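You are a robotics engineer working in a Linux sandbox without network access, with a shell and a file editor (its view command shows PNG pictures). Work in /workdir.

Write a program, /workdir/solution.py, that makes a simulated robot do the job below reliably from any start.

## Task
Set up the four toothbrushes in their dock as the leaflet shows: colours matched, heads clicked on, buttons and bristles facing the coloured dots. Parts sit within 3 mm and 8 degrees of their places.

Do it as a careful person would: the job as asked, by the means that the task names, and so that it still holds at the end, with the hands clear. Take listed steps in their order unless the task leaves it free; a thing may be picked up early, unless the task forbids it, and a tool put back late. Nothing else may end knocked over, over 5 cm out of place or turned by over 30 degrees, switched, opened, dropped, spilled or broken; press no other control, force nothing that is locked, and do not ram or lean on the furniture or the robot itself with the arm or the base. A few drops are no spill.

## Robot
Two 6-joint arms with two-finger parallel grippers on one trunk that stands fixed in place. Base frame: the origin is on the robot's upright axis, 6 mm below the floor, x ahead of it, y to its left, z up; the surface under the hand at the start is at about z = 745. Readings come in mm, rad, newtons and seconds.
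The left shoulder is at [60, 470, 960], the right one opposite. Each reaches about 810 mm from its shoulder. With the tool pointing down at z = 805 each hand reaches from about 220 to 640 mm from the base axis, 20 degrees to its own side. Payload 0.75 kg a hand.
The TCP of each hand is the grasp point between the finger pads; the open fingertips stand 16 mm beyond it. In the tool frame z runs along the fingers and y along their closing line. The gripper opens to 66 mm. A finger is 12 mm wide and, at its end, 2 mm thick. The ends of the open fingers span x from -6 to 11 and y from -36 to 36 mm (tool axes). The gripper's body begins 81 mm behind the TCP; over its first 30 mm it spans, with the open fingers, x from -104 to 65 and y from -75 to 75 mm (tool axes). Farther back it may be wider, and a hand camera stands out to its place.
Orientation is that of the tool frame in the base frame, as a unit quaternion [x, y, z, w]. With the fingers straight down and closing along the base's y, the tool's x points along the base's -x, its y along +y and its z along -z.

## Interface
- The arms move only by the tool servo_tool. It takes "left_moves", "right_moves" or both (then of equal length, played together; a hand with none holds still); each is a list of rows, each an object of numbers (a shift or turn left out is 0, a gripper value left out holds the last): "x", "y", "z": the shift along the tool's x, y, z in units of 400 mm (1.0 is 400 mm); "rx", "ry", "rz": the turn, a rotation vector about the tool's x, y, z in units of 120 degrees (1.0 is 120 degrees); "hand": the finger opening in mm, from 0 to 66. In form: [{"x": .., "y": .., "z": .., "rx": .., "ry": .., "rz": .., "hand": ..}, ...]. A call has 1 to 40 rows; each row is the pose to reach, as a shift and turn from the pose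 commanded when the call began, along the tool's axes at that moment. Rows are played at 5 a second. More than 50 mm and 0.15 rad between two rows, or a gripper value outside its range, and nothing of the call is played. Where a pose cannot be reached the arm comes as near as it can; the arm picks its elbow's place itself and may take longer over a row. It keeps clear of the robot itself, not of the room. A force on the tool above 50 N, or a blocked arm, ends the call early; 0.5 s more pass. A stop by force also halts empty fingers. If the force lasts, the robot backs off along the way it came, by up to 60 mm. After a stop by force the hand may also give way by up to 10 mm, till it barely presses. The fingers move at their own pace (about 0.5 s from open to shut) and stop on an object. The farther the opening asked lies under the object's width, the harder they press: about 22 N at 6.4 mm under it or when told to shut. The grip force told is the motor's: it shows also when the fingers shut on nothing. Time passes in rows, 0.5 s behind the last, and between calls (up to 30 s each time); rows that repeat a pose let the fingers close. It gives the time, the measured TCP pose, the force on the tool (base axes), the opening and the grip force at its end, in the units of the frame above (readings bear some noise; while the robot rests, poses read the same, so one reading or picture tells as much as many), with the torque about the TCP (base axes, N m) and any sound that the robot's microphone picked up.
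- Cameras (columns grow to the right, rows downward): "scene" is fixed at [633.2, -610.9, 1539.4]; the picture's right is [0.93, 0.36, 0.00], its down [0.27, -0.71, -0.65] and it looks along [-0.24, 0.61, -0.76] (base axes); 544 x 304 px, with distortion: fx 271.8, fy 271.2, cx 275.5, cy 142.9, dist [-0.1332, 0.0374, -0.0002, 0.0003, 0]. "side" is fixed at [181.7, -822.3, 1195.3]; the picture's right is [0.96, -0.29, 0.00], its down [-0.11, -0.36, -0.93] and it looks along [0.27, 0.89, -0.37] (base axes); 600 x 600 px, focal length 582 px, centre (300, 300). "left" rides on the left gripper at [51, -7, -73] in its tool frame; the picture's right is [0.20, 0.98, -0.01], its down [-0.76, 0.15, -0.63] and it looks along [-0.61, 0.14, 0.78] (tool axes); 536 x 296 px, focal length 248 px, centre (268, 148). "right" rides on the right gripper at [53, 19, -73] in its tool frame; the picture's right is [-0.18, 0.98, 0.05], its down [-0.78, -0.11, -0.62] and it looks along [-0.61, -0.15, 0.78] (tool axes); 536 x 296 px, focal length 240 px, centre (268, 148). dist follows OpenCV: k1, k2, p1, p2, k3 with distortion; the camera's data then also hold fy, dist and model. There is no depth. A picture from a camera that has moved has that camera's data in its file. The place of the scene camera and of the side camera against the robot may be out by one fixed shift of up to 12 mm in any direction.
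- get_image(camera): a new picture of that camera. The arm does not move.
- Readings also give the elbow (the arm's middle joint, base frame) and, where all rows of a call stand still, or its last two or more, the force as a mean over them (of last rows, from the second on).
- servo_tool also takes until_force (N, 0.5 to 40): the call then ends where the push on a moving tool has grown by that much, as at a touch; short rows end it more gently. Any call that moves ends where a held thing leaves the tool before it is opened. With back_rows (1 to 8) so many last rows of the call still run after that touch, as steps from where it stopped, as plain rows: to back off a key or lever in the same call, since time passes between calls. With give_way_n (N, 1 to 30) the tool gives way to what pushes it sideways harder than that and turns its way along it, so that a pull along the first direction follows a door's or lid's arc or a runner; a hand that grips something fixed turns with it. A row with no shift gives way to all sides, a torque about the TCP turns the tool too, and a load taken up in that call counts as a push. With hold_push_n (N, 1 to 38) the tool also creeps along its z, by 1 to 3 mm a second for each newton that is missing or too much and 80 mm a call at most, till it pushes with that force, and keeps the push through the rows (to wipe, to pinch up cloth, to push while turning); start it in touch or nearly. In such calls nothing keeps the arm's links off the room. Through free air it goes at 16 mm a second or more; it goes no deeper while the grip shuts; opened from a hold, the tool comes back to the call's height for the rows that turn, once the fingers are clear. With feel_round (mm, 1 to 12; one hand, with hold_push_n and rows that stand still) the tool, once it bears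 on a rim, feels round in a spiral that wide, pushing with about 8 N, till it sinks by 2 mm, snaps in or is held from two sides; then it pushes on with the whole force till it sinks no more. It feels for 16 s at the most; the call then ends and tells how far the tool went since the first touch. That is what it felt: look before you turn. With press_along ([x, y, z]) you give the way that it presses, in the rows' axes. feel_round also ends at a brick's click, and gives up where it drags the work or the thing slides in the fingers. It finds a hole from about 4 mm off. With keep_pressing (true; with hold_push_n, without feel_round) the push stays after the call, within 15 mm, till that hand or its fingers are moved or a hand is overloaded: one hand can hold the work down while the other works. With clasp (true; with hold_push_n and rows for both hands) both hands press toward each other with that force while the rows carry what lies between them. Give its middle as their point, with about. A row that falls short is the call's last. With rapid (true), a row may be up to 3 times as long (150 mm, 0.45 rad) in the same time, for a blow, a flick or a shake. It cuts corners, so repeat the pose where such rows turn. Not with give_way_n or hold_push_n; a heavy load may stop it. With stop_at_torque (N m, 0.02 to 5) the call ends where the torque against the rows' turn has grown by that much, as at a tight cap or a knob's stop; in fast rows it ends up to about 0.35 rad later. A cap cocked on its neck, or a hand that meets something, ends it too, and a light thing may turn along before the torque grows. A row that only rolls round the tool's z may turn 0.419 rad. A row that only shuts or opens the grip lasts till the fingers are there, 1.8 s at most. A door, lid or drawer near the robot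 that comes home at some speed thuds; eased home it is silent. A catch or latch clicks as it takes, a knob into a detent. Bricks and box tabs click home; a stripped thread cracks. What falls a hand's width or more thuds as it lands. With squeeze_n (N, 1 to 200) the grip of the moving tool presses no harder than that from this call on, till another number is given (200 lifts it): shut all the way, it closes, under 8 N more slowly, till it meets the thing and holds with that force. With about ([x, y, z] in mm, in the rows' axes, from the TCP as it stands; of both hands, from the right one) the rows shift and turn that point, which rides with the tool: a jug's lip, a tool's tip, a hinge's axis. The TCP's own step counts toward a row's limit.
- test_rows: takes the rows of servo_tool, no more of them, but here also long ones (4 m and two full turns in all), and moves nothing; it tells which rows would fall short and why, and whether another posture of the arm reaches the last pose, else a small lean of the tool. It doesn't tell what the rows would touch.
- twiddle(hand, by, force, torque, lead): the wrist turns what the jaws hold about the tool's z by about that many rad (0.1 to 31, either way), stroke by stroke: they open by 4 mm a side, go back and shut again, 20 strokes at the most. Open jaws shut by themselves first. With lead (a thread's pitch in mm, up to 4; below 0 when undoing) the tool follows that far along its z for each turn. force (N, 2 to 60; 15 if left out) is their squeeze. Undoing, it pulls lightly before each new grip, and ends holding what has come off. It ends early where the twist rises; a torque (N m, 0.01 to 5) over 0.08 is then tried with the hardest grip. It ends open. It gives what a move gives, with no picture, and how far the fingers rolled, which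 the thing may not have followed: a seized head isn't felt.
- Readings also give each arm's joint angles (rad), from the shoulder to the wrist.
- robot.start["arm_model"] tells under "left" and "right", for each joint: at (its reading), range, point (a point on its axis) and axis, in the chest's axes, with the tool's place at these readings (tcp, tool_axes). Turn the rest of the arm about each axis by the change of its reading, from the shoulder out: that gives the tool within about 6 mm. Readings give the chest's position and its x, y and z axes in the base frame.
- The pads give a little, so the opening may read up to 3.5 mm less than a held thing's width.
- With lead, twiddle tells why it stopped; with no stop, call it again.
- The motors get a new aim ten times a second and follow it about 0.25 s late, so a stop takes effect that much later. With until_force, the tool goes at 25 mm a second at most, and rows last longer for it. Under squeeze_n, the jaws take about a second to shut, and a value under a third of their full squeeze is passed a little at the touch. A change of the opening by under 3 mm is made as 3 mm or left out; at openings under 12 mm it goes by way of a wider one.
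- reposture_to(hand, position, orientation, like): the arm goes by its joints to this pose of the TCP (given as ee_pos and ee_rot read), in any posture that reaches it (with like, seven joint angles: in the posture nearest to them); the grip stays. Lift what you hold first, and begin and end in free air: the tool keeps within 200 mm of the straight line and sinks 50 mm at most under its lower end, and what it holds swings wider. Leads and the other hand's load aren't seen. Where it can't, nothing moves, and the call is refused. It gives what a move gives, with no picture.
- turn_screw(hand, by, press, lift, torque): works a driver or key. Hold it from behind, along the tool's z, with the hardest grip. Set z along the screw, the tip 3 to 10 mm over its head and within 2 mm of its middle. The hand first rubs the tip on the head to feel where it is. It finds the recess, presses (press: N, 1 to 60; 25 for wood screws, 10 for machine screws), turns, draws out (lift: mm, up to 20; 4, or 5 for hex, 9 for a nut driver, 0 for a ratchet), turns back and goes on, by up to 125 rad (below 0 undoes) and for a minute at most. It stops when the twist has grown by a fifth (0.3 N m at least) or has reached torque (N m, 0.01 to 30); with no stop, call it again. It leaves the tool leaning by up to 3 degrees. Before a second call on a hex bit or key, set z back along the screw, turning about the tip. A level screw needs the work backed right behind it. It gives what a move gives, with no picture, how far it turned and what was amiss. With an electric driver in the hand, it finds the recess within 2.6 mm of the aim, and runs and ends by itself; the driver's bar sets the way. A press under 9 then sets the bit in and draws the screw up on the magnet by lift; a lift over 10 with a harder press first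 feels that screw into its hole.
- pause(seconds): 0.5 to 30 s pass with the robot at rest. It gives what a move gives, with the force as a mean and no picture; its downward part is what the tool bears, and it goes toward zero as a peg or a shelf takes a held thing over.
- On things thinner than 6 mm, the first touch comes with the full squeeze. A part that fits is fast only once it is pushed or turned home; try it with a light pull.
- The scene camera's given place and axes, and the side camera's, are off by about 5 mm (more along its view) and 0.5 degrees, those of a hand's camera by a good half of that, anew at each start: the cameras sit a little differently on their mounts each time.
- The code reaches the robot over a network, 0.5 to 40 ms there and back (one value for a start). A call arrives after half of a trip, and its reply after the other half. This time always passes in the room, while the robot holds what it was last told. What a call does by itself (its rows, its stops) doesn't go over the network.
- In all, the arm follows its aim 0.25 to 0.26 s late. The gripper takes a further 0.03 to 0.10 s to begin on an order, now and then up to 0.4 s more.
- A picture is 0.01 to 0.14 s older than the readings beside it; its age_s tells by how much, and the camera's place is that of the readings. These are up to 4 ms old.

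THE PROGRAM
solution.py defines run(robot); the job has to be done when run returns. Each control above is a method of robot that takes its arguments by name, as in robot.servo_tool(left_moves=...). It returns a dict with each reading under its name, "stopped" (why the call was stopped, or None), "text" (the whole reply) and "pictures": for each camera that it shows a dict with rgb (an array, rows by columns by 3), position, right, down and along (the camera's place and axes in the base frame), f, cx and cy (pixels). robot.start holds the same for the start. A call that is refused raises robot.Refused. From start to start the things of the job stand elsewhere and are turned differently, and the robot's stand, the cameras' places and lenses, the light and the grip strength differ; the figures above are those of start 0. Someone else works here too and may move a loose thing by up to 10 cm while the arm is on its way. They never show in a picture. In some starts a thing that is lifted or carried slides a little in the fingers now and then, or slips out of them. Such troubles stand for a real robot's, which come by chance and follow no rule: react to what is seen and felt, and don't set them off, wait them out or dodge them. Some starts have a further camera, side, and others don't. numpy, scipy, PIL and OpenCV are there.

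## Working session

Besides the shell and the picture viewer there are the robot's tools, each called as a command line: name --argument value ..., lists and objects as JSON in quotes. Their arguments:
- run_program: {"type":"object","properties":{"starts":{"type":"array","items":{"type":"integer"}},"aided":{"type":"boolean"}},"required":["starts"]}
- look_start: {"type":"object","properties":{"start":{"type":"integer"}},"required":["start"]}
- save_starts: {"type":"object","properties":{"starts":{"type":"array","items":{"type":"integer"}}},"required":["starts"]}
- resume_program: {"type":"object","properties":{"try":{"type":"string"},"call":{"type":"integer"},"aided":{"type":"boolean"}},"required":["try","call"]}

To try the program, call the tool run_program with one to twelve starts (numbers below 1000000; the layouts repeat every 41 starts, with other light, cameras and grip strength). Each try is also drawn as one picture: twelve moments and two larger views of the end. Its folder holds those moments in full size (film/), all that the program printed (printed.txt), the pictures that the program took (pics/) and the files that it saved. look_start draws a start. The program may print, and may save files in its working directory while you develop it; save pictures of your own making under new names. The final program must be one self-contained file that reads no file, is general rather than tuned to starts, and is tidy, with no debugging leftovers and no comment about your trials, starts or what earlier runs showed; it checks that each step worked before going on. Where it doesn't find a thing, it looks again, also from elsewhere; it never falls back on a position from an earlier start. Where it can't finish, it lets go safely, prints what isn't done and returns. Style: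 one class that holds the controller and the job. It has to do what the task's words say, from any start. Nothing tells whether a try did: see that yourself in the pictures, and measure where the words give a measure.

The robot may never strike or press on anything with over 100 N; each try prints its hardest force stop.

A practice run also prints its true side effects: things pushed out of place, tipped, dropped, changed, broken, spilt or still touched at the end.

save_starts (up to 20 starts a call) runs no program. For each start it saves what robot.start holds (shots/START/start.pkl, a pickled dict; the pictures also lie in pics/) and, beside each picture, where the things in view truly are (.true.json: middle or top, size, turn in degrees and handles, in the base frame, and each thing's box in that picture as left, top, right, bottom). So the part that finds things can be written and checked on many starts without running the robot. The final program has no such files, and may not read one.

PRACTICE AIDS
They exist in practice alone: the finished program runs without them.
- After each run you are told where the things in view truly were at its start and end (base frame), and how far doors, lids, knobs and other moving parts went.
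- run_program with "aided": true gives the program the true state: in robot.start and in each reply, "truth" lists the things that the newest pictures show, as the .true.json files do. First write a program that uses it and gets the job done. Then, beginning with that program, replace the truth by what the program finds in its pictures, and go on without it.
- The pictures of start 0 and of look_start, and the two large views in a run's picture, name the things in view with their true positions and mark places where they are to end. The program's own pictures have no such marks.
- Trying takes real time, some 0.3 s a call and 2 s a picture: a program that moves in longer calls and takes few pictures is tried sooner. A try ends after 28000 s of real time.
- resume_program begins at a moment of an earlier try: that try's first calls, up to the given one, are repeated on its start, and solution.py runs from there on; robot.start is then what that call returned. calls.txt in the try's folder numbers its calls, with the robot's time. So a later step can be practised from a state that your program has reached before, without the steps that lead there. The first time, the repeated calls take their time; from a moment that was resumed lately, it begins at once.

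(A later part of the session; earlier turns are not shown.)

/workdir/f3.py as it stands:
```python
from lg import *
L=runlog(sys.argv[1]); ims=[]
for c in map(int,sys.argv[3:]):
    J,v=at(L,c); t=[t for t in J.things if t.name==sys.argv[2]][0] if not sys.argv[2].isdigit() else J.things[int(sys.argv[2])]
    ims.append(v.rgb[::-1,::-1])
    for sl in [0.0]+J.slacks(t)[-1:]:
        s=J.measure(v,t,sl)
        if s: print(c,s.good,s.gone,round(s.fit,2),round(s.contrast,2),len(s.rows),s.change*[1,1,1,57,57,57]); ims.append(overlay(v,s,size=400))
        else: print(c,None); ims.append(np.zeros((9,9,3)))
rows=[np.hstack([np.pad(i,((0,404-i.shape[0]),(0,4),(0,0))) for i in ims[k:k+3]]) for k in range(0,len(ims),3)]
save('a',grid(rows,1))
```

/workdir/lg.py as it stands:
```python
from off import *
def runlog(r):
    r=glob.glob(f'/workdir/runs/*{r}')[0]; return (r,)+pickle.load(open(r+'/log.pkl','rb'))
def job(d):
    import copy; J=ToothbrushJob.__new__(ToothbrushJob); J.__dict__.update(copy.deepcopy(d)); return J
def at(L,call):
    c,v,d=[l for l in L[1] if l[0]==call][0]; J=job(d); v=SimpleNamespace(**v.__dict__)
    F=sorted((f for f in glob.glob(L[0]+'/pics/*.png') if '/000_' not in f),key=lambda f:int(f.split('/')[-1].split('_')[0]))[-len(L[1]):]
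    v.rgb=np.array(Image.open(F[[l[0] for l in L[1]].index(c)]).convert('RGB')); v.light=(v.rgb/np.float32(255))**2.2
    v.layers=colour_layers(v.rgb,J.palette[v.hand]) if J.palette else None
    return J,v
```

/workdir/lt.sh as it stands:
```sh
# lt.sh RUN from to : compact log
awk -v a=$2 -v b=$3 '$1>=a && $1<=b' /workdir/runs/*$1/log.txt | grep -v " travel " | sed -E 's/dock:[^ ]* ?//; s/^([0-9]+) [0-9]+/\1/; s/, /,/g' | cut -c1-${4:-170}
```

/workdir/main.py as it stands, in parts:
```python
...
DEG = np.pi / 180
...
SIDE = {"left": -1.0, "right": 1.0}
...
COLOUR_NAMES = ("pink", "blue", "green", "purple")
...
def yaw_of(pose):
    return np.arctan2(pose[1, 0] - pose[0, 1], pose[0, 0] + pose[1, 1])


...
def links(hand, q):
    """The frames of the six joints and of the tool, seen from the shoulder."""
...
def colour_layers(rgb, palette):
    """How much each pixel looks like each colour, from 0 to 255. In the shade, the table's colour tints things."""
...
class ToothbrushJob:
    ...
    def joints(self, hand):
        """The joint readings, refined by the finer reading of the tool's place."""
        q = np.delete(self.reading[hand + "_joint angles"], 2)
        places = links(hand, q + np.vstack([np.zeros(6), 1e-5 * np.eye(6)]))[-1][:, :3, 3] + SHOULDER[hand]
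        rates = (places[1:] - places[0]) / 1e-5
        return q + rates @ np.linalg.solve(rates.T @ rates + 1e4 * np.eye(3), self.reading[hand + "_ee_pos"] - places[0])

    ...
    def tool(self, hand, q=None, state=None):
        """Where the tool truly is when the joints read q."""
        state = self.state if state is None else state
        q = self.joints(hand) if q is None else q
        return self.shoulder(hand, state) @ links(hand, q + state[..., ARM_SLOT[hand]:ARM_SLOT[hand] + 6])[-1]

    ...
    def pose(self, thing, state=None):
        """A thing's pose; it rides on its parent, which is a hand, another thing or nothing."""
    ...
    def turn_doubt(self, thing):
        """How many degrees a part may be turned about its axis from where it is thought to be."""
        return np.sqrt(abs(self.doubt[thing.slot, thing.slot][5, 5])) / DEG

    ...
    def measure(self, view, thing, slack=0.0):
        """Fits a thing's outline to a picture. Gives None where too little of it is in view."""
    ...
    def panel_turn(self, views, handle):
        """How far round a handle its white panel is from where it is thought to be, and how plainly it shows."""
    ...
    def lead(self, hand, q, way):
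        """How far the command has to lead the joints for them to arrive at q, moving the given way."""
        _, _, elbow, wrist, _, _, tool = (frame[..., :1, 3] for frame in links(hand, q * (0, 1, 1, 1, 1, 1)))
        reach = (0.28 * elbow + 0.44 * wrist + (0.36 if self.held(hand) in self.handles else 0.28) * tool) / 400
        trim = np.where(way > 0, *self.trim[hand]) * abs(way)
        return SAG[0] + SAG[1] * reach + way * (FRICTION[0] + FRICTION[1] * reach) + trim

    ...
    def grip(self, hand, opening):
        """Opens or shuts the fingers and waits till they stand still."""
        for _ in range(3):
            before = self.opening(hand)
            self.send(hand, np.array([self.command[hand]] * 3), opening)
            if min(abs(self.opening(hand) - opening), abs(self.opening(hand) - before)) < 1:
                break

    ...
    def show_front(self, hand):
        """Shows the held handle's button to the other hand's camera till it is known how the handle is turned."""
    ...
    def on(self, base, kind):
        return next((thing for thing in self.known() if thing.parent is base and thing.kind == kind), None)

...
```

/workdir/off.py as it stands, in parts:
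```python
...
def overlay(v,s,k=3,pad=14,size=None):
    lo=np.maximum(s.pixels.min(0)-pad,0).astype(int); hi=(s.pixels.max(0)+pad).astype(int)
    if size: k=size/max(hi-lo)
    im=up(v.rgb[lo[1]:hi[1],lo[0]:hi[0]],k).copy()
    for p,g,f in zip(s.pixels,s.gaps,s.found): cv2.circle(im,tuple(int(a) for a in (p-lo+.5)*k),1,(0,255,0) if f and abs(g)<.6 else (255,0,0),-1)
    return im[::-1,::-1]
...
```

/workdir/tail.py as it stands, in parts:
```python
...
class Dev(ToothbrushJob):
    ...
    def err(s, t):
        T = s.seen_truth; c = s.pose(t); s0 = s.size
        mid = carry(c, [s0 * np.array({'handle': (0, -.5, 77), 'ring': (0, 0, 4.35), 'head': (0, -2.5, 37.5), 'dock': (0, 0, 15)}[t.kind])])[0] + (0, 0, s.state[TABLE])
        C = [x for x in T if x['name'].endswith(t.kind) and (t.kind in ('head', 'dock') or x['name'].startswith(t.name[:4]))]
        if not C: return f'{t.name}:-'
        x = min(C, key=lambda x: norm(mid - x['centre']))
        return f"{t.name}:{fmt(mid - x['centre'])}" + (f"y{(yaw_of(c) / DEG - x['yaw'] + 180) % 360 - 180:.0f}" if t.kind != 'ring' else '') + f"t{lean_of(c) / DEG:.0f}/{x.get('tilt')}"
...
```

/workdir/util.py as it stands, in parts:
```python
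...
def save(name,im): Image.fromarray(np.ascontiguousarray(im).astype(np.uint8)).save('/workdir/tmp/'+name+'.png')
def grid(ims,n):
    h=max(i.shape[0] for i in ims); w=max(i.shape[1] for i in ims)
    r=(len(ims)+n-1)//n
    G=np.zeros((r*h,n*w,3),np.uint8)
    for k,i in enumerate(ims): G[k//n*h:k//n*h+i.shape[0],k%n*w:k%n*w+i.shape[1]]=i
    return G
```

```bash
cd /workdir && sh lt.sh 019_start1 415 478; python3 - <<'E'
from lg import *
L=runlog('019_start1'); o=None
for c,v,d in L[1]:
    for t in d['seen_truth']:
        if t['name'].startswith('blue tooth') and (t['yaw'],t['tilt'])!=o: o=(t['yaw'],t['tilt']); print(c,o,end='; ')
E
```

```text
416 looked l head 0.90/0.91/166 | head:[-8.1,6.8,-0.6]y-0t0/0
418 looked l head 0.71/0.81/170 | head:[-8.1,6.8,-0.6]y-0t0/0
422 gripped head 12.99 32.90
424 looked l head 0.75/0.36/151 | head:[-8.0,6.5,0.4]y-0t1/0
424 put head 1.00 [('L',45,0.0)]
430 looked lr head 0.72/0.70/152; head 0.81/0.65/104 | head:[-10.1,8.9,0.0]y-1t0/1
433 looked lr head 0.71/0.74/151; head 0.79/0.52/106 | head:[-9.6,8.7,-1.0]y0t1/1
437 entry head [0.5,0.4,22.6,-0.0,0.2,-0.2]
438 lower [-0.7,-0.2,3.8] [1.0,-0.3,2.3]
439 lower [-0.0,-0.1,-0.3] [-0.7,0.6,2.8]
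440 click 0.00 [0.3,-0.2,12.9] [0.0,-0.2,0.1] [-4.8,1.7,2.2] 12.10
441 click 3.50 [0.4,-0.0,11.6] [0.0,-0.2,-0.0] [1.0,-0.3,6.5] 12.10
442 click 7.00 [-0.1,0.2,6.2] [0.3,0.3,0.2] [3.1,0.2,7.8] 12.10
443 click 7.00 [0.2,-0.7,5.3] [-0.2,-0.1,0.1] [0.8,0.2,10.9] 12.10
444 click 10.50 [0.3,0.1,4.0] [-0.0,-0.2,-0.0] [-3.1,-0.3,14.4] 12.10
445 click 14.00 [0.4,-0.1,3.5] [-0.2,-0.2,0.2] [1.5,0.3,17.5] 12.10
446 click 17.50 [0.3,-0.0,3.0] [-0.2,-0.1,0.1] [-5.4,1.1,18.4] 12.10
447 click 21.00 [-0.7,0.2,-1.4] [0.5,-0.0,-0.3] [-1.9,0.2,19.9] 12.10
448 click 21.00 [0.3,-0.1,-1.7] [-0.1,-0.1,0.1] [0.0,-0.3,22.4] 12.10
449 click 24.50 [0.1,0.7,-4.8] [0.2,0.2,0.2] [-0.6,0.0,23.6] 12.10
450 click 24.50 [-0.0,0.3,-6.6] [0.2,0.2,0.0] [1.2,0.5,25.6] 12.10
451 ease [0.2,0.1,-5.8] [1.9,0.3,16.2]
452 ease [-0.2,-0.1,-5.4] [3.4,-1.0,5.9]
453 ease [-0.3,-0.1,-5.5] [-1.4,1.0,-0.1]
453 release head [0.3,0.1,-5.5,0.1,0.0,-0.1]
457 looked lr head 0.84/0.98/166; head 0.79/-0.02/123 | head:[-9.6,8.6,-0.7]y-0t0/0
457 plan head 1.29 [('L',45,0.1)]
461 looked l head 0.87/0.98/156 | head:[-9.6,8.7,-0.7]y-0t0/0
464 looked l head 0.86/0.89/159 | head:[-9.7,8.7,-0.8]y-0t0/0
469 gripped head 10.85 33.10
471 click 0.00 [0.9,-1.2,-0.6] [-0.3,-0.3,0.2] [2.2,0.5,8.3] 10.10
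472 click 3.50 [1.0,-1.1,-0.8] [-0.4,-0.2,0.3] [3.2,-0.9,10.5] 10.10
473 click 7.00 [1.0,-0.8,-1.0] [-0.3,-0.3,0.3] [3.5,-1.1,16.4] 10.10
474 click 10.50 [0.3,-0.1,-1.0] [-0.4,-0.1,0.2] [-0.5,0.3,15.7] 10.10
475 click 14.00 [0.7,-0.5,-1.1] [-0.1,-0.0,0.4] [-3.6,1.1,19.9] 10.10
476 click 17.50 [0.6,-0.3,-1.3] [-0.2,-0.1,0.2] [1.8,-0.6,20.1] 10.10
477 click 21.00 [0.2,-0.0,-1.4] [-0.2,-0.1,0.1] [2.2,-1.2,24.4] 10.10
478 click 24.50 [0.3,0.1,-1.6] [-0.1,-0.2,-0.1] [-0.8,-0.4,26.8] 10.10
5 (-104.0, 0); 111 (49.0, 0); 114 (50.0, 0); 178 (44.0, 0); 456 (45.0, 0); 487 (44.0, 0); 623 (43.0, 0); 654 (44.0, 0); 683 (43.0, 0); 
```

```bash
cd /workdir && grep "blue handle" runs/019_start1/log.txt | awk '$1<116 || $1>900' | sed -E 's/dock:[^ ]* ?//' | cut -c1-150; python3 - <<'E'
from lg import *
L=runlog('019_start1'); J=job(L[3][min(L[3])]); V=[]
for c,_,_ in L[1][:20]:
    _,v=at(L,c); v.layers=colour_layers(v.rgb,J.palette[v.hand]); V.append(v)
t=J.handles[1]; ims=[]
for v in V:
    s=J.measure(v,t)
    if s and s.good:
        lo=np.maximum(s.pixels.min(0)-6,0).astype(int); hi=(s.pixels.max(0)+6).astype(int); im=v.rgb[lo[1]:hi[1],lo[0]:hi[0]][::-1,::-1]
        im=up(im,150/max(im.shape)).copy(); cv2.putText(im,'F'*int(s.front_seen),(0,20),0,.7,(255,0,0),2); ims.append(im)
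print(J.panel_turn(V,t),J.turn_doubt(t))
for c,_,_ in L[1]:
    if 80<c<116:
        K,v=at(L,c); s=K.measure(v,K.handles[1])
        if s:
            lo=np.maximum(s.pixels.min(0)-6,0).astype(int); hi=(s.pixels.max(0)+6).astype(int); im=v.rgb[lo[1]:hi[1],lo[0]:hi[0]][::-1,::-1]
            im=up(im,150/max(im.shape)).copy(); cv2.putText(im,str(c)+'F'*int(s.front_seen),(0,20),0,.6,(255,0,0),2); ims.append(im)
save('a',grid(ims,7))
E
```

```text
44 108 locate blue handle 0.12@275,222,0t0
84 228 plan blue handle 1.00 [('L', 10, 0.0)]
88 246 looked l blue handle 0.86/0.26/210 | blue handle:[-10.8,6.2,-0.2]y-48t0/0
90 252 looked l blue handle 0.81/0.25/204 | blue handle:[-10.5,6.2,-0.1]y-83t0/0
96 265 gripped blue handle 24.68 33.20
98 267 looked l blue handle 0.84/0.12/182 | blue handle:[-9.7,5.1,0.2]y148t0/0
102 278 looked lr blue handle 0.82/0.12/181; blue handle 0.71/0.73/174 | blue handle:[-9.4,5.1,0.5]y148t0/0
107 305 put blue handle 1.00 [('L', 10, 0.0)]
112 323 looked lr blue handle 0.87/0.37/179; blue handle 0.91/0.73/92 | blue handle:[-9.5,8.1,-0.2]y146t0/0
115 326 looked lr blue handle 0.83/0.33/179; blue handle 0.88/0.83/91 | blue handle:[-9.5,8.2,0.6]y147t0/0
921 1769 looked l blue handle 0.67/0.42/148; head 0.88/0.94/143 | blue handle:[-9.8,8.0,0.9]y155t0/0 blue ring:[-10.7,7.1,-0.3]t0/0 head:[-10.3,7.7,-0
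(np.float64(-0.10471975511966036), np.float64(0.3097489726769607)) 9.221904089854776
```

View /workdir/tmp/a.png

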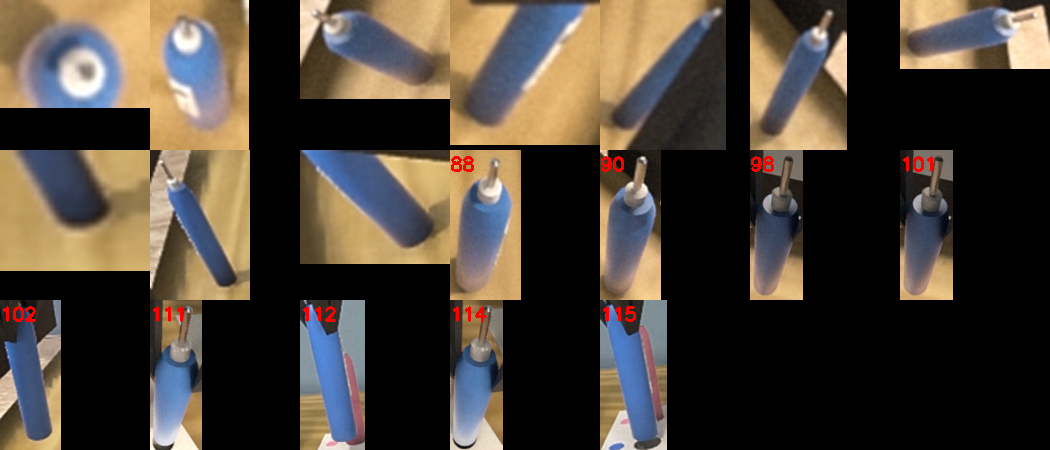

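```bash
cd /workdir && cat > f7.py <<'E'
import sys,glob,re
for f in sorted(sum([glob.glob(f'/workdir/runs/{r}*/log.txt') for r in sys.argv[1:]],[])):
    o=''; C=[]; snap=False
    for l in open(f):
        w=l.split(); k=w[2]; a=[eval(x) for x in re.findall(r'\[[-\d., ]+\]',l)]
        if k=='gripped' and w[3]=='head': g=w[5]; C=[]; snap=False
        if k=='click': C.append((a[0][2],a[2][2]))
        if 'snap' in l: snap=True
        if k=='release' and w[3]=='head' and C: o+=f" | {'S' if snap else '-'} max{max(c[1] for c in C):.0f} z"+','.join(f'{c[0]:.0f}' for c in C[-3:])
    print(f.split('/')[-2],g,o[:170])
E
python3 f7.py 019; sh lt.sh 019_start1 838 858; grep -B8 -A6 -m1 "SETBACK row" runs/019_start5/log.txt | cut -c1-150
```

```text
019_start0 22.10  | S max9 z5,5,-0 | S max12 z4,2,-1 | S max10 z5,3,-0 | S max12 z4,4,-2
019_start1 33.00  | S max18 z3,3,-1 | - max26 z-2,-5,-7 | - max30 z-2,-3,-6 | - max30 z-4,-4,-8 | - max30 z-2,-4,-8 | - max30 z-2,-3,-6 | - max33 z-3,-4,-8 | - max30 z-2,-3,-6 | - max30 z
019_start2 33.40  | S max25 z4,4,-1 | S max20 z5,4,-0 | S max23 z4,4,-0 | S max18 z4,3,-2
019_start3 33.00  | S max33 z4,3,-2 | S max26 z4,3,-2 | S max29 z4,4,-1 | S max28 z3,3,-1
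019_start4 33.40  | S max18 z3,3,-0 | S max16 z5,4,-1 | S max14 z5,3,1 | S max17 z5,4,1
019_start5 32.60  | S max22 z4,3,-1 | S max34 z3,3,-2 | S max28 z4,4,-1 | S max26 z4,4,-0
838 lower [0.2,-0.6,3.1] [0.4,0.7,1.6]
839 lower [0.1,-0.1,0.3] [1.0,1.9,3.1]
840 click 0.00 [0.4,0.3,13.5] [-0.0,-0.2,0.1] [0.7,1.9,2.8] 12.50
841 click 3.50 [-0.3,-0.0,10.1] [-0.0,0.0,0.1] [0.9,2.2,6.0] 12.50
842 click 3.50 [-0.2,0.2,7.6] [-0.1,0.0,0.1] [0.1,-0.8,5.6] 12.50
843 click 3.50 [-0.0,0.7,6.5] [0.2,-0.2,0.2] [0.8,0.9,6.5] 12.50
844 click 7.00 [0.0,0.4,5.3] [0.2,-0.1,0.1] [0.5,3.1,10.2] 12.50
845 click 10.50 [-0.1,-0.5,4.1] [0.0,0.2,-0.2] [-1.4,-4.3,14.0] 12.50
846 click 14.00 [0.2,-0.4,3.8] [-0.1,-0.1,-0.3] [-0.9,-3.8,17.0] 12.50
847 reply heard: snap
847 click 17.50 [-0.6,-0.4,-1.0] [-0.5,0.0,-0.0] [0.7,3.8,18.4] 12.50
848 SETBACK row 1 steps farther than a row can; nothing moved
850 SETBACK row 1 steps farther than a row can; nothing moved
852 put head 1.00 [('R',52,0.0)]
853 SETBACK row 1 steps farther than a row can; nothing moved
855 SETBACK row 1 steps farther than a row can; nothing moved
855 put head 1.00 [('R',52,0.0)]
856 SETBACK row 1 steps farther than a row can; nothing moved
858 SETBACK row 1 steps farther than a row can; nothing moved
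858 put head 1.00 [('R',52,0.0)]
228 561 looked lr pink ring 0.77/0.65/47; pink ring 1.00/0.71/29 | dock:[-1.0,5.7,1.2]y1t0/0 pink ring:[-1.3,6.5,0.7]t1/1
232 565 slack pink ring 0.70 0.82 [3.7,2.7,0.4,1.8,-3.4,-0.1]
232 565 looked lr pink ring 0.84/0.61/49 | dock:[-1.0,5.7,1.2]y1t0/0 pink ring:[-3.3,9.5,1.2]t4/1
238 575 entry pink ring [-0.4,0.0,11.4,-0.0,0.1,-0.3]
239 576 lower [-0.3,-0.2,7.4] [-3.5, 2.1, 4.5]
240 578 lower [0.4,-0.9,7.3] [2.9, -1.3, 5.3]
241 579 lower [1.8,-0.4,7.3] [-2.8, 0.7, 7.4]
241 579 SETBACK the pink ring didn't go down
243 580 SETBACK row 1 steps farther than a row can; nothing moved
243 580 travel right 1 1 [99.0,99.0] 0
244 588 put pink ring 1.84 [('L', 56, 0.8)]
244 588 travel left 1 1 [-8.8,29.2] 0
245 588 SETBACK row 1 steps farther than a row can; nothing moved
247 589 SETBACK row 1 steps farther than a row can; nothing moved
247 589 put pink ring 1.84 [('L', 56, 0.8)]
```

```bash
cd /workdir && python3 - <<'E'
from lg import *
np.set_printoptions(precision=3)
for r,a,b in (('019_start1',844,875),('019_start5',238,262)):
    L=runlog(r)
    for m in L[4]:
        if a<=m[0]<=b: print(m[0],m[1],'goal',m[3],'cmd',m[4],'got',m[5])
E
sh lt.sh 019_start5 247 262 120;  sh lt.sh 019_start1 864 880 120
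```

```text
844 right goal [ 1.216  0.898  0.889 -0.629  0.527  0.768] cmd [ 1.216  0.911  0.898 -0.626  0.538  0.773] got [ 1.216  0.896  0.89  -0.632  0.524  0.77 ]
845 right goal [ 1.216  0.899  0.89  -0.631  0.525  0.771] cmd [ 1.216  0.923  0.898 -0.619  0.543  0.773] got [ 1.216  0.896  0.891 -0.628  0.529  0.771]
846 right goal [ 1.216  0.9    0.892 -0.634  0.522  0.774] cmd [ 1.216  0.936  0.906 -0.625  0.538  0.775] got [ 1.217  0.898  0.888 -0.637  0.531  0.777]
847 right goal [ 1.216  0.901  0.892 -0.635  0.522  0.774] cmd [ 1.212  0.948  0.91  -0.615  0.54   0.768] got [ 1.217  0.904  0.89  -0.634  0.529  0.771]
851 left goal [ 0.115 -0.221  2.138  0.668  1.147 -0.927] cmd [ 0.112 -0.249  2.126  0.666  1.148 -0.924] got [ 0.118 -0.229  2.15   0.667  1.136 -0.925]
852 left goal [-0.014 -0.416  1.888  0.075  1.619  0.061] cmd [-0.017 -0.439  1.876  0.072  1.62   0.065] got [-0.01  -0.419  1.892  0.073  1.621  0.07 ]
868 right goal [ 1.217  0.91   0.896 -0.645  0.518  0.784] cmd [ 1.217  0.903  0.897 -0.648  0.511  0.787] got [ 1.217  0.904  0.894 -0.653  0.52   0.789]
869 right goal [ 1.217  0.91   0.896 -0.644  0.518  0.783] cmd [ 1.214  0.902  0.897 -0.642  0.511  0.781] got [ 1.217  0.904  0.895 -0.654  0.517  0.787]
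870 right goal [ 1.217  0.91   0.896 -0.644  0.518  0.783] cmd [ 1.214  0.902  0.897 -0.642  0.519  0.781] got [ 1.216  0.903  0.897 -0.644  0.513  0.775]
872 right goal [ 1.256  0.652  1.228 -0.752  0.487  0.922] cmd [ 1.258  0.6    1.229 -0.756  0.48   0.925] got [ 1.256  0.651  1.228 -0.763  0.483  0.934]
873 right goal [ 0.627  0.109  1.568 -0.399  1.055  0.46 ] cmd [ 0.624  0.071  1.569 -0.397  1.056  0.458] got [ 0.63   0.105  1.571 -0.4    1.052  0.464]
874 right goal [-0.003 -0.433  1.908 -0.034  1.628 -0.014] cmd [-0.006 -0.455  1.909 -0.033  1.628 -0.016] got [-0.003 -0.438  1.911 -0.037  1.625 -0.017]
875 left goal [ 0.731  0.05   1.5    0.034  1.611 -0.438] cmd [ 0.733  0.049  1.488  0.031  1.606 -0.442] got [ 0.735  0.049  1.504  0.031  1.604 -0.435]
238 left goal [ 0.524  1.049  0.713  0.741  0.545 -0.83 ] cmd [ 0.526  1.043  0.708  0.745  0.542 -0.832] got [ 0.524  1.049  0.716  0.752  0.541 -0.845]
239 left goal [ 0.525  1.053  0.725  0.757  0.528 -0.85 ] cmd [ 0.527  1.047  0.724  0.76   0.526 -0.853] got [ 0.524  1.051  0.722  0.761  0.536 -0.855]
240 left goal [ 0.525  1.056  0.727  0.763  0.524 -0.857] cmd [ 0.527  1.05   0.725  0.765  0.522 -0.859] got [ 0.524  1.053  0.722  0.771  0.528 -0.867]
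241 left goal [ 0.525  1.056  0.727  0.763  0.524 -0.857] cmd [ 0.527  1.05   0.725  0.76   0.522 -0.852] got [ 0.524  1.053  0.725  0.773  0.516 -0.86 ]
244 right goal [ 0.012 -0.432  1.934 -0.052  1.641 -0.029] cmd [ 0.009 -0.455  1.936 -0.055  1.642 -0.025] got [ 0.01  -0.431  1.932 -0.052  1.639 -0.028]
251 left goal [ 0.49   0.432  1.75   1.577  0.361 -1.755] cmd [ 0.488  0.387  1.749  1.58   0.358 -1.757] got [ 0.489  0.431  1.747  1.576  0.365 -1.758]
252 left goal [ 0.451  0.824  1.604  0.916  1.364 -2.458] cmd [ 0.449  0.822  1.59   0.913  1.366 -2.46 ] got [ 0.451  0.826  1.602  0.913  1.356 -2.461]
254 left goal [ 0.45   0.88   1.591  0.928  1.333 -2.486] cmd [ 0.45   0.877  1.578  0.931  1.329 -2.489] got [ 0.45   0.882  1.59   0.923  1.331 -2.496]
256 left goal [ 0.451  0.891  1.585  0.928  1.331 -2.491] cmd [ 0.454  0.887  1.572  0.932  1.33  -2.488] got [ 0.452  0.889  1.588  0.925  1.325 -2.489]
257 left goal [ 0.451  0.9    1.581  0.929  1.328 -2.496] cmd [ 0.45   0.897  1.568  0.933  1.329 -2.497] got [ 0.452  0.898  1.581  0.925  1.326 -2.494]
259 left goal [ 0.342  0.861  1.474  0.837  1.477 -2.438] cmd [ 0.34   0.816  1.46   0.834  1.478 -2.435] got [ 0.343  0.861  1.47   0.833  1.472 -2.431]
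261 left goal [ 0.279  0.585  2.025  1.185  1.03  -2.476] cmd [ 0.277  0.546  2.026  1.19   1.026 -2.478] got [ 0.28   0.584  2.021  1.182  1.023 -2.478]
247 SETBACK row 1 steps farther than a row can; nothing moved
247 put pink ring 1.84 [('L',56,0.8)]
248 SETBACK row 1 steps farther than a row can; nothing moved
250 SETBACK row 1 steps farther than a row can; nothing moved
250 put pink ring 1.67 [('L',56,0.7)]
253 looked l pink ring 0.74/0.86/50 | pink ring:[1.8,6.3,0.8]t1/3
255 looked l pink ring 0.84/0.77/51 | pink ring:[1.4,6.8,1.1]t0/3
256 entry pink ring [-0.1,0.5,2.5,0.3,-0.2,0.1]
257 lower [0.2,0.1,0.2] [-5.0,2.5,3.4]
257 release pink ring [0.2,0.2,-0.2,0.2,-0.2,-0.1]
260 looked l pink ring 0.82/0.75/62 | pink ring:[-0.2,6.2,1.4]t0/0
260 plan pink ring 2.17 [('L',52,1.0)]
262 looked l pink ring 0.91/0.85/64 | pink ring:[-1.5,5.3,1.3]t0/0
864 SETBACK row 1 steps farther than a row can; nothing moved
864 put head 1.00 [('R',52,0.0)]
865 SETBACK row 1 steps farther than a row can; nothing moved
867 SETBACK row 1 steps farther than a row can; nothing moved
868 lower [0.6,0.4,135.9] [0.5,-1.4,3.5]
869 lower [0.5,0.7,135.9] [0.2,1.9,6.0]
870 lower [0.4,0.8,135.8] [0.8,2.1,9.5]
```

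```bash
cd /workdir && sed -i 's/J.slacks(t)\[-1:\]/J.slacks(t)[:1]/; s/size=400/size=296/; s/404-/300-/' f3.py && python3 f3.py 019_start5 "pink ring" 227 231; grep -h slack runs/019*/log.txt | cut -d' ' -f1,4- | cut -c1-80
```

```text
227 True False 0.77 0.65 47 [ 0.27 -0.37  0.2   0.46 -0.69  0.13]
227 True False 0.78 0.64 51 [ 2.69  2.8   0.72  2.37 -2.96 -0.04]
231 True False 0.7 0.71 47 [ 0.38  0.04 -0.11  0.25 -0.53  0.12]
231 True False 0.83 0.69 48 [ 2.08  1.93  0.23  1.71 -2.32  0.  ]
345 pink ring 0.71 0.88 [-3.8,-2.7,0.0,-2.6,2.7,0.1]
308 blue ring 0.50 0.77 [-1.2,-0.2,-1.3,0.9,-6.6,-0.0]
127 green handle 0.50 0.64 [1.7,3.6,-17.8,1.4,-0.9,3.9]
232 pink ring 0.70 0.82 [3.7,2.7,0.4,1.8,-3.4,-0.1]
275 pink ring 0.72 0.82 [0.1,3.9,0.3,3.9,-0.8,0.3]
492 head 0.50 0.83 [0.1,0.4,-0.5,0.1,-0.2,-14.4]
```

View /workdir/tmp/a.png

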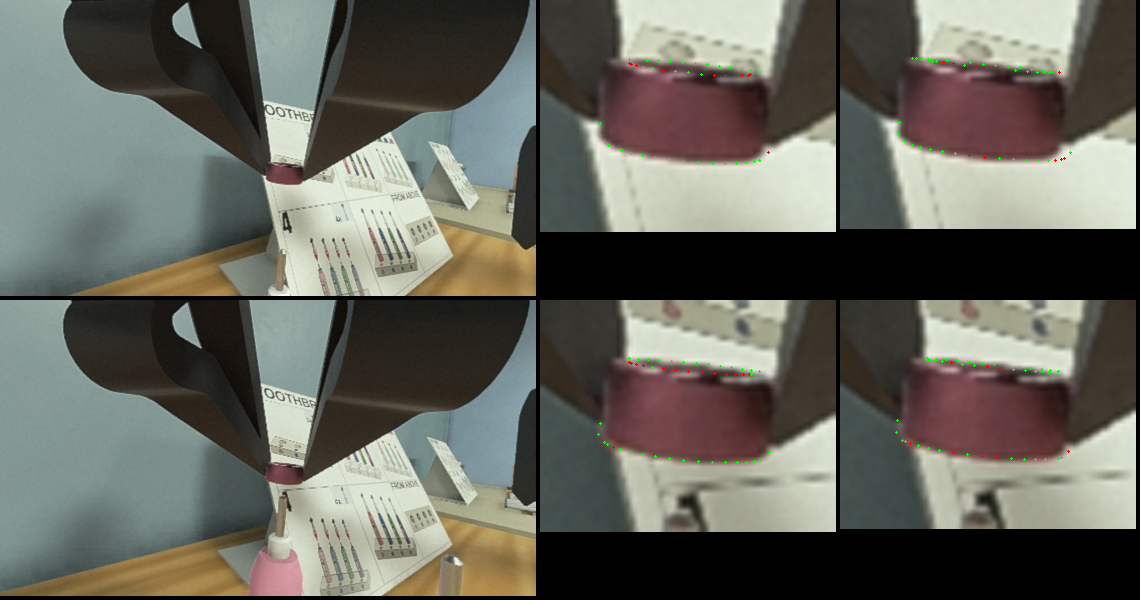

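```bash
cd /workdir && grep -l "127 .* slack" runs/019*/log.txt; grep -h -B3 -A9 "^127 .* slack" runs/019*/log.txt | grep -v travel| cut -c1-170;  grep -l "308 .* slack" runs/019*/log.txt; grep -h -B3 -A3 "^308 .* slack" runs/019*/log.txt | cut -c1-170; grep -B3 -A5 SETBACK runs/019_start[03]/log.txt -h | grep -v travel | cut -c1-170
```

```text
runs/019_start4/log.txt
118 294 looked l green handle 0.81/0.65/188 | dock:[-0.9,-2.1,0.3]y-0t0/0 green handle:[-1.3,-2.2,0.3]y-1t0/0
121 298 looked l green handle 0.84/0.62/193 | dock:[-0.9,-2.0,0.3]y0t0/0 green handle:[-1.3,-2.2,0.3]y-1t0/0
125 304 gripped green handle 23.40 33.00
127 306 slack green handle 0.50 0.64 [1.7,3.6,-17.8,1.4,-0.9,3.9]
127 306 looked l green handle 0.72/0.50/172 | dock:[-0.9,-2.0,0.3]y0t0/0 green handle:[0.5,-1.3,1.2]y-5t2/0
127 306 put green handle 2.02 [('L', 8, 0.0), ('R', 10, 0.0)]
130 315 looked l green handle 0.91/0.59/167; purple handle!! 0.23/-0.03/26 | dock:[-0.9,-1.9,0.3]y0t0/0 green handle:[-0.4,-1.7,0.9]y-2t2/2
135 322 looked l green handle 0.92/0.59/166 | dock:[-0.9,-1.9,0.3]y0t0/0 green handle:[-0.3,-1.6,0.2]y-5t1/1
137 325 entry green handle [-1.2,0.2,2.5,-0.0,0.2,-0.1]
138 326 lower [-0.3,-0.2,0.2] [0.5, -0.4, 2.7]
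138 326 release green handle [-0.3,-0.1,-0.1,0.0,0.0,-0.2]
141 330 looked l green handle 0.92/0.67/179 | dock:[-1.1,-2.1,0.3]y0t0/0 green handle:[-1.1,-1.2,-0.1]y-8t0/0
runs/019_start2/log.txt
297 711 travel right 2 12 [33.9,25.8] 0
300 728 travel left 2 4 [99.0,53.3] 0
304 739 looked rl blue ring 0.83/0.14/46; blue ring 1.00/0.21/38 | dock:[3.1,2.7,1.4]y0t0/0 blue ring:[3.1,2.8,0.5]t0/1
308 743 slack blue ring 0.50 0.77 [-1.2,-0.2,-1.3,0.9,-6.6,-0.0]
308 743 looked rl blue ring 0.72/0.22/47; blue ring 0.76/0.44/41 | dock:[3.2,2.7,1.4]y0t0/0 blue ring:[3.1,2.6,-0.0]t6/0
313 751 entry blue ring [0.2,-0.2,12.6,-0.0,0.1,0.3]
314 752 lower [-0.8,-0.7,4.7] [0.6, 1.7, 1.5]
554 1173 entry head [-0.1,-0.6,26.0,-0.1,0.2,-0.2]
555 1175 lower [-1.1,-0.1,1.3] [-2.6, -5.4, 0.8]
556 1176 lower [-0.1,0.6,3.3] [2.6, 9.4, -0.3]
556 1176 SETBACK the head didn't go down
560 1189 put head 1.07 [('R', 57, 0.1)]
565 1202 looked rl head 0.85/0.93/99; head 0.83/0.82/94 | dock:[1.2,-1.6,0.5]y-1t0/0 head:[1.2,-0.5,0.5]y-1t0/0
--
271 650 looked rl green ring 0.91/0.45/43; green ring 1.00/0.57/24 | dock:[-6.3,3.5,1.1]y-0t0/0 green ring:[-6.2,2.8,0.7]t1/1
276 655 looked rl green ring 0.91/0.46/43; green ring 1.00/0.75/26 | dock:[-6.3,3.6,1.1]y-0t0/0 green ring:[-5.5,3.5,0.2]t1/1
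287 671 SETBACK something is in the way of the right hand
290 681 put green ring 1.02 [('R', 51, 0.0)]
294 690 looked rl green ring 0.95/0.43/43; green ring 1.00/0.64/25 | dock:[-6.3,3.6,1.1]y-0t0/0 green ring:[-5.3,3.7,0.1]t1/1
```

```bash
cd /workdir
cat > f2.py <<'E'
from lg import *
D=[]
for n,r in enumerate(sorted(sum([glob.glob(f'runs/{a}*') for a in sys.argv[1:]],[]))):
    for c,h,b,g,cmd,got,way,load,ex in runlog(r[5:])[4]:
        if not ex: D.append((n,h=='right',load,*got,*way,*(cmd-got),*(got-b),*(g-got)))
D=np.array(D); np.save('tmp/moves.npy',D)
run,hand,load=D[:,:3].T; q=D[:,3:9]; way=D[:,9:15]; lead=D[:,15:21]*1000; moved=D[:,21:27]*1000; err=D[:,27:33]*1000
F=links('right',q*(0,1,1,1,1,1)); e,w,t=[F[i][:,0,3]/400 for i in (2,3,6)]
print(len(D))
for j in range(6):
  for d in (-1,1):
    m=(way[:,j]*d>.95)&((moved+err)[:,j]*d>8)
    X=np.c_[np.ones(len(D)),e,w-e,t-w,load*t]
    if j>1: X=X[:,[0,2,3]]
    if j in(0,3,5): X=X[:,:1]
    if j==4: X=X[:,[0,2]]
    c=np.linalg.lstsq(X[m],lead[m,j],rcond=None)[0]; r=lead[:,j]-X@c
    print(j,d,m.sum(),c.round(1),'sd',r[m].std().round(1),'err',err[m,j].mean().round(1),'between',np.std([r[m&(run==n)&(hand==h)].mean() for n in set(run) for h in (0,1)]).round(1))
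E
python3 f2.py 019; python3 - <<'E'
from lg import *
L=runlog('019_start3')
for s in L[2]:
    if 277<=s[0]<=287: print(s[0],'miss',s[2].round(1),'err',(s[3]*1000).round(0),'way',s[4].round(0))
E
```

```text
2449
0 -1 548 [-3.1] sd 2.2 err -0.6 between 0.8
0 1 539 [2.] sd 1.9 err -0.3 between 0.8
1 -1 642 [ -5.1 -38.2 -30.5  -7.8  -2.7] sd 2.8 err 1.1 between 0.9
1 1 914 [ 11.5 -13.  -14.9  -3.3  -0.7] sd 3.5 err -0.2 between 1.6
2 -1 825 [-13.5   3.3  -2.1] sd 6.8 err 0.8 between 2.7
2 1 948 [ 5.5 -4.  -0.2] sd 5.6 err 0.2 between 1.8
3 -1 637 [-2.8] sd 5.2 err 0.2 between 1.4
3 1 650 [4.4] sd 5.3 err 1.2 between 1.1
4 -1 1100 [-4.5 -8.2] sd 4.9 err -0.3 between 1.4
4 1 705 [ 2.6 -7.5] sd 4.7 err 1.0 between 1.2
5 -1 740 [-3.3] sd 5.0 err 0.0 between 0.9
5 1 722 [3.6] sd 5.0 err 0.2 between 1.2
277 miss [ 1.3 -0.2  2.5] err [-2.  1. -8.  0.  6.  4.] way [-1.  1.  1.  1. -1. -1.]
278 miss [0.4 1.  0.6] err [-1.  2. -3. 10. -3. -7.] way [-1.  1. -1. -1.  1.  1.]
279 miss [0.2 0.3 0.1] err [-0.  0.  1.  5. -3. -2.] way [-1.  1.  1.  1. -1. -1.]
280 miss [ 0.9 -0.2 -0.7] err [  1.  -1.   6.  -5. -11.   3.] way [-0.  1.  1.  1. -1. -1.]
281 miss [-0.9 -0.3  0.7] err [ 2. -6.  9. -7. -5.  5.] way [-1.  1. -1.  1.  1. -1.]
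282 miss [-1.4 -0.2 -0.5] err [ 2. -6. 14.  2. -9.  0.] way [ 1. -1.  1. -1. -1.  1.]
283 miss [-0.7  0.5 -3.4] err [ 1.  4.  4.  8. -6. -7.] way [ 1. -1.  1.  1. -1. -1.]
284 miss [0.5 1.3 0.1] err [ 2.  5. -8. -6. -1.  6.] way [ 1.  1.  1.  1. -1. -1.]
285 miss [0.4 1.6 0.6] err [  1.   6. -11.  -1.   2.   0.] way [ 1.  1. -1. -1.  1.  1.]
286 miss [-0.   0.2  2.3] err [-0. -1. -6. -1.  8.  3.] way [ 1.  1. -1. -1.  1.  1.]
287 miss [-1.6 -0.3 -4.6] err [ -0.   1.  13.  16.  -8. -13.] way [ 0. -1. -1. -1.  1.  1.]
```

```bash
cd /workdir && cat > f8.py <<'E'
from lg import *
for r in sys.argv[1:]:
  L=runlog(r); print(r)
  for k in range(4):
    o=None; s=''
    for c,v,d in L[1][22:]:
        J=job(d); h=J.handles[k]
        for t in d['seen_truth']:
            if t['name'].startswith(COLOUR_NAMES[k]+' tooth') and h.parent is J.dock:
                n=(int(t['yaw']),round(yaw_of(J.pose(h))/DEG),t['tilt'],'h' if J.on(h,'head') else 'r' if J.on(h,'ring') else '')
                if n!=o: o=n; s+=f' {c}{n[3]}:{n[0]}/{n[1]}'+(f't{n[2]}' if n[2] else '')
    print(COLOUR_NAMES[k],s[:230])
E
python3 f8.py 019_start4 019_start2; grep -E "pink handle" runs/019_start4/log.txt | grep looked | sed -E 's/dock:[^ ]* ?//' | cut -c1-190 | tail -9
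```

```text
019_start4
pink  314:19/63 320:19/120 322:19/18 330:68/63 535r:68/63 543r:68/62 567r:68/63 594r:68/64 687r:68/65 734h:69/66 741h:69/67 743h:69/68
blue  253:68/63 494r:68/63 600r:68/64 610r:68/63 615r:68/64 619r:68/63 687h:68/63 693h:68/64 715h:68/63 743h:68/66 745h:68/67
green  183:66/63 193:66/64 218:66/63 259:66/62 267:66/63 302:66/62 462r:66/62 486r:66/63 522r:66/62 543r:66/61 639h:66/60 645h:66/61 670h:66/60 745h:66/64 747h:66/66
purple  113:64/63 421r:64/63 594h:64/63 600h:64/62 639h:64/63 645h:64/62 747h:64/63
019_start2
pink  212:-104/-105 219:-104/-104 357r:-104/-104 584h:-104/-104 593h:-104/-103 595h:-104/-104
blue  168:-105/-105 318r:-105/-105 515h:-105/-105 595h:-105/-104 597h:-105/-105
green  122:-105/-105 168:-105/-106 281r:-105/-106 288r:-105/-105 460h:-105/-105 597h:-105/-104
purple  80:-105/-105 168:-105/-104 246r:-105/-104 281r:-105/-103 307r:-105/-104 403h:-105/-104
283 648 looked r pink handle 0.87/0.81/163; head!! 0.45/0.00/31 | pink handle:[-0.7,-2.7,-0.3]y-11t0/0
291 659 looked r pink handle 0.86/0.76/148 | pink handle:[-0.8,-2.6,0.4]y-11t0/0
299 686 looked rl pink handle 0.87/0.74/148; pink handle 0.81/0.88/78 | pink handle:[-0.8,-2.2,0.9]y-10t0/0
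303 690 looked rl pink handle 0.92/0.73/176; pink handle 0.89/0.83/102 | pink handle:[-0.5,-1.4,0.3]y44t0/0
315 711 looked rl pink handle 0.88/0.61/181; pink handle 0.77/0.82/134 | pink handle:[-0.5,-1.8,1.5]y101t0/0
320 735 looked r pink handle 0.83/0.58/172 | pink handle:[-1.7,-1.6,1.7]y-1t2/0
322 744 looked r pink handle 0.79/0.77/170 | pink handle:[-1.2,-2.1,1.8]y-5t1/0
330 760 looked r pink handle 0.87/0.76/172 | pink handle:[-0.7,-2.1,0.7]y-5t0/0
741 1602 looked r pink handle 0.83/0.78/147F; head 0.88/0.97/158 | pink handle:[-1.1,-2.4,1.6]y-1t0/0 pink ring:[-2.1,-1.9,-0.1]t0/0 head:[-1.0,-2.4,-0.5]y0t0/0
```

```bash
cd /workdir && sh lt.sh 019_start4 283 330 | grep -vE "lower|entry" | cut -c1-120; cat > f3.py <<'E'
from lg import *
L=runlog(sys.argv[1]); ims=[]
for c in map(int,sys.argv[3:]):
    J,v=at(L,c); t=[t for t in J.things if t.name==sys.argv[2]][0] if not sys.argv[2].isdigit() else J.things[int(sys.argv[2])]
    s=J.measure(v,t); im=np.zeros((296,296,3),np.uint8)
    if s:
        e=inv(s.relative)[:3,3]-(0,0,85); print(c,s.good,s.gone,s.front_seen,round(s.fit,2),round(s.contrast,2),len(s.rows),s.change*[1,1,1,57,57,57],'frontal',round(-e[1]/norm(e),2),round(norm(e))); o=overlay(v,s,size=294); im[:o.shape[0],:o.shape[1]]=o
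    ims.append(np.hstack([v.rgb[::-1,::-1],im]))
save('a',grid(ims,1))
E
python3 f3.py 019_start4 "pink handle" 299 315
```

```text
283 looked r pink handle 0.87/0.81/163; head!! 0.45/0.00/31 | pink handle:[-0.7,-2.7,-0.3]y-11t0/0
289 gripped pink handle 24.30 32.80
291 looked r pink handle 0.86/0.76/148 | pink handle:[-0.8,-2.6,0.4]y-11t0/0
293 put pink handle 1.01 [('R',10,0.0)]
299 looked rl pink handle 0.87/0.74/148; pink handle 0.81/0.88/78 | pink handle:[-0.8,-2.2,0.9]y-10t0/0
303 looked rl pink handle 0.92/0.73/176; pink handle 0.89/0.83/102 | pink handle:[-0.5,-1.4,0.3]y44t0/0
311 release pink handle [0.3,-0.2,0.7,-0.0,-0.0,0.0]
315 looked rl pink handle 0.88/0.61/181; pink handle 0.77/0.82/134 | pink handle:[-0.5,-1.8,1.5]y101t0/0
315 plan pink handle 1.00 [('R',10,0.0)]
320 looked r pink handle 0.83/0.58/172 | pink handle:[-1.7,-1.6,1.7]y-1t2/0
322 looked r pink handle 0.79/0.77/170 | pink handle:[-1.2,-2.1,1.8]y-5t1/0
326 gripped pink handle 23.07 33.40
327 release pink handle [-0.5,1.3,1.3,0.3,0.3,-0.2]
330 looked r pink handle 0.87/0.76/172 | pink handle:[-0.7,-2.1,0.7]y-5t0/0
330 plan purple ring 1.10 [('R',30,0.1)]
299 True False False 0.83 0.88 77 [-0.52  0.03 -0.3  -0.43  0.28  0.59] frontal -0.69 234
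315 True False False 0.86 0.87 133 [ 0.84 -0.07  1.06 -0.12 -0.2  -1.74] frontal -0.74 227
```

View /workdir/tmp/a.png

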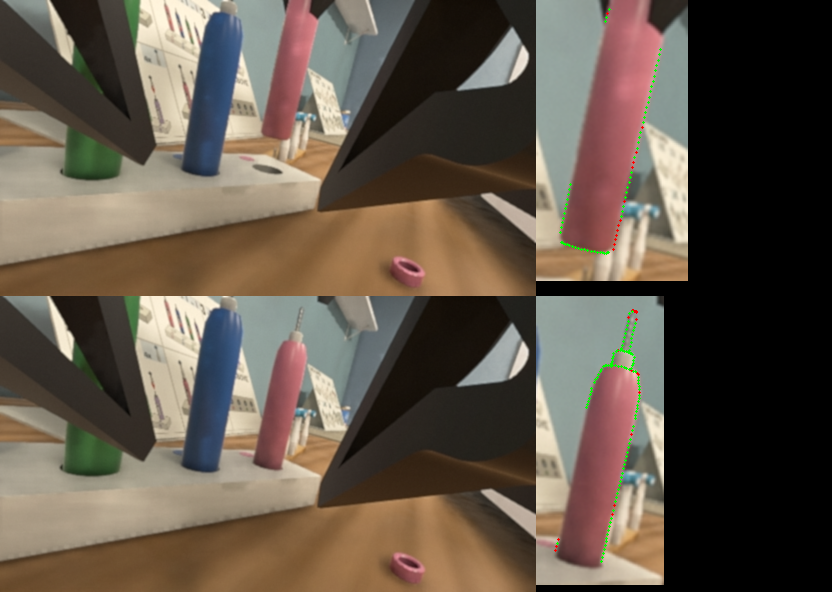

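```bash
cd /workdir && cat > f9.py <<'E'
from lg import *
def puppet(J):
    Q={h:J.joints(h) for h in SIDE}; J.joints=lambda h:Q[h]
    def travel(h,q,o=None): Q[h]=q; print('  go',h,J.tool(h)[:3,3].round(),q.round(1))
    J.travel=travel
L=runlog('019_start4'); J,v=at(L,291); puppet(J); h=J.handles[0]
print(J.turn_doubt(h),J.pose(h)[:3,3],yaw_of(J.pose(h))/DEG,J.joints('right'))
van=J.vantage
def v2(*a):
    r=van(*a); print('vantage',r[0],'front',-J.pose(h)[:3,1]); return r
J.vantage=v2; J.check_hold=lambda c:print('check',c)
J.show_front('right')
E
python3 f9.py
```

```text
8.04956755296197 [283.68  53.15  36.32] -0.028416771104175547 [ 1.21  0.81  0.87 -0.14  1.4   1.29]
vantage inf front [-0. -1. -0.]
  go right [301. -61. 305.] [ 1.1  0.4  1.  -0.1  1.7  1.7]
vantage inf front [-0.5  -0.87 -0.  ]
  go right [301. -60. 305.] [ 1.1  0.4  1.1 -0.1  1.6  1.1]
vantage inf front [ 0. -1. -0.]
```

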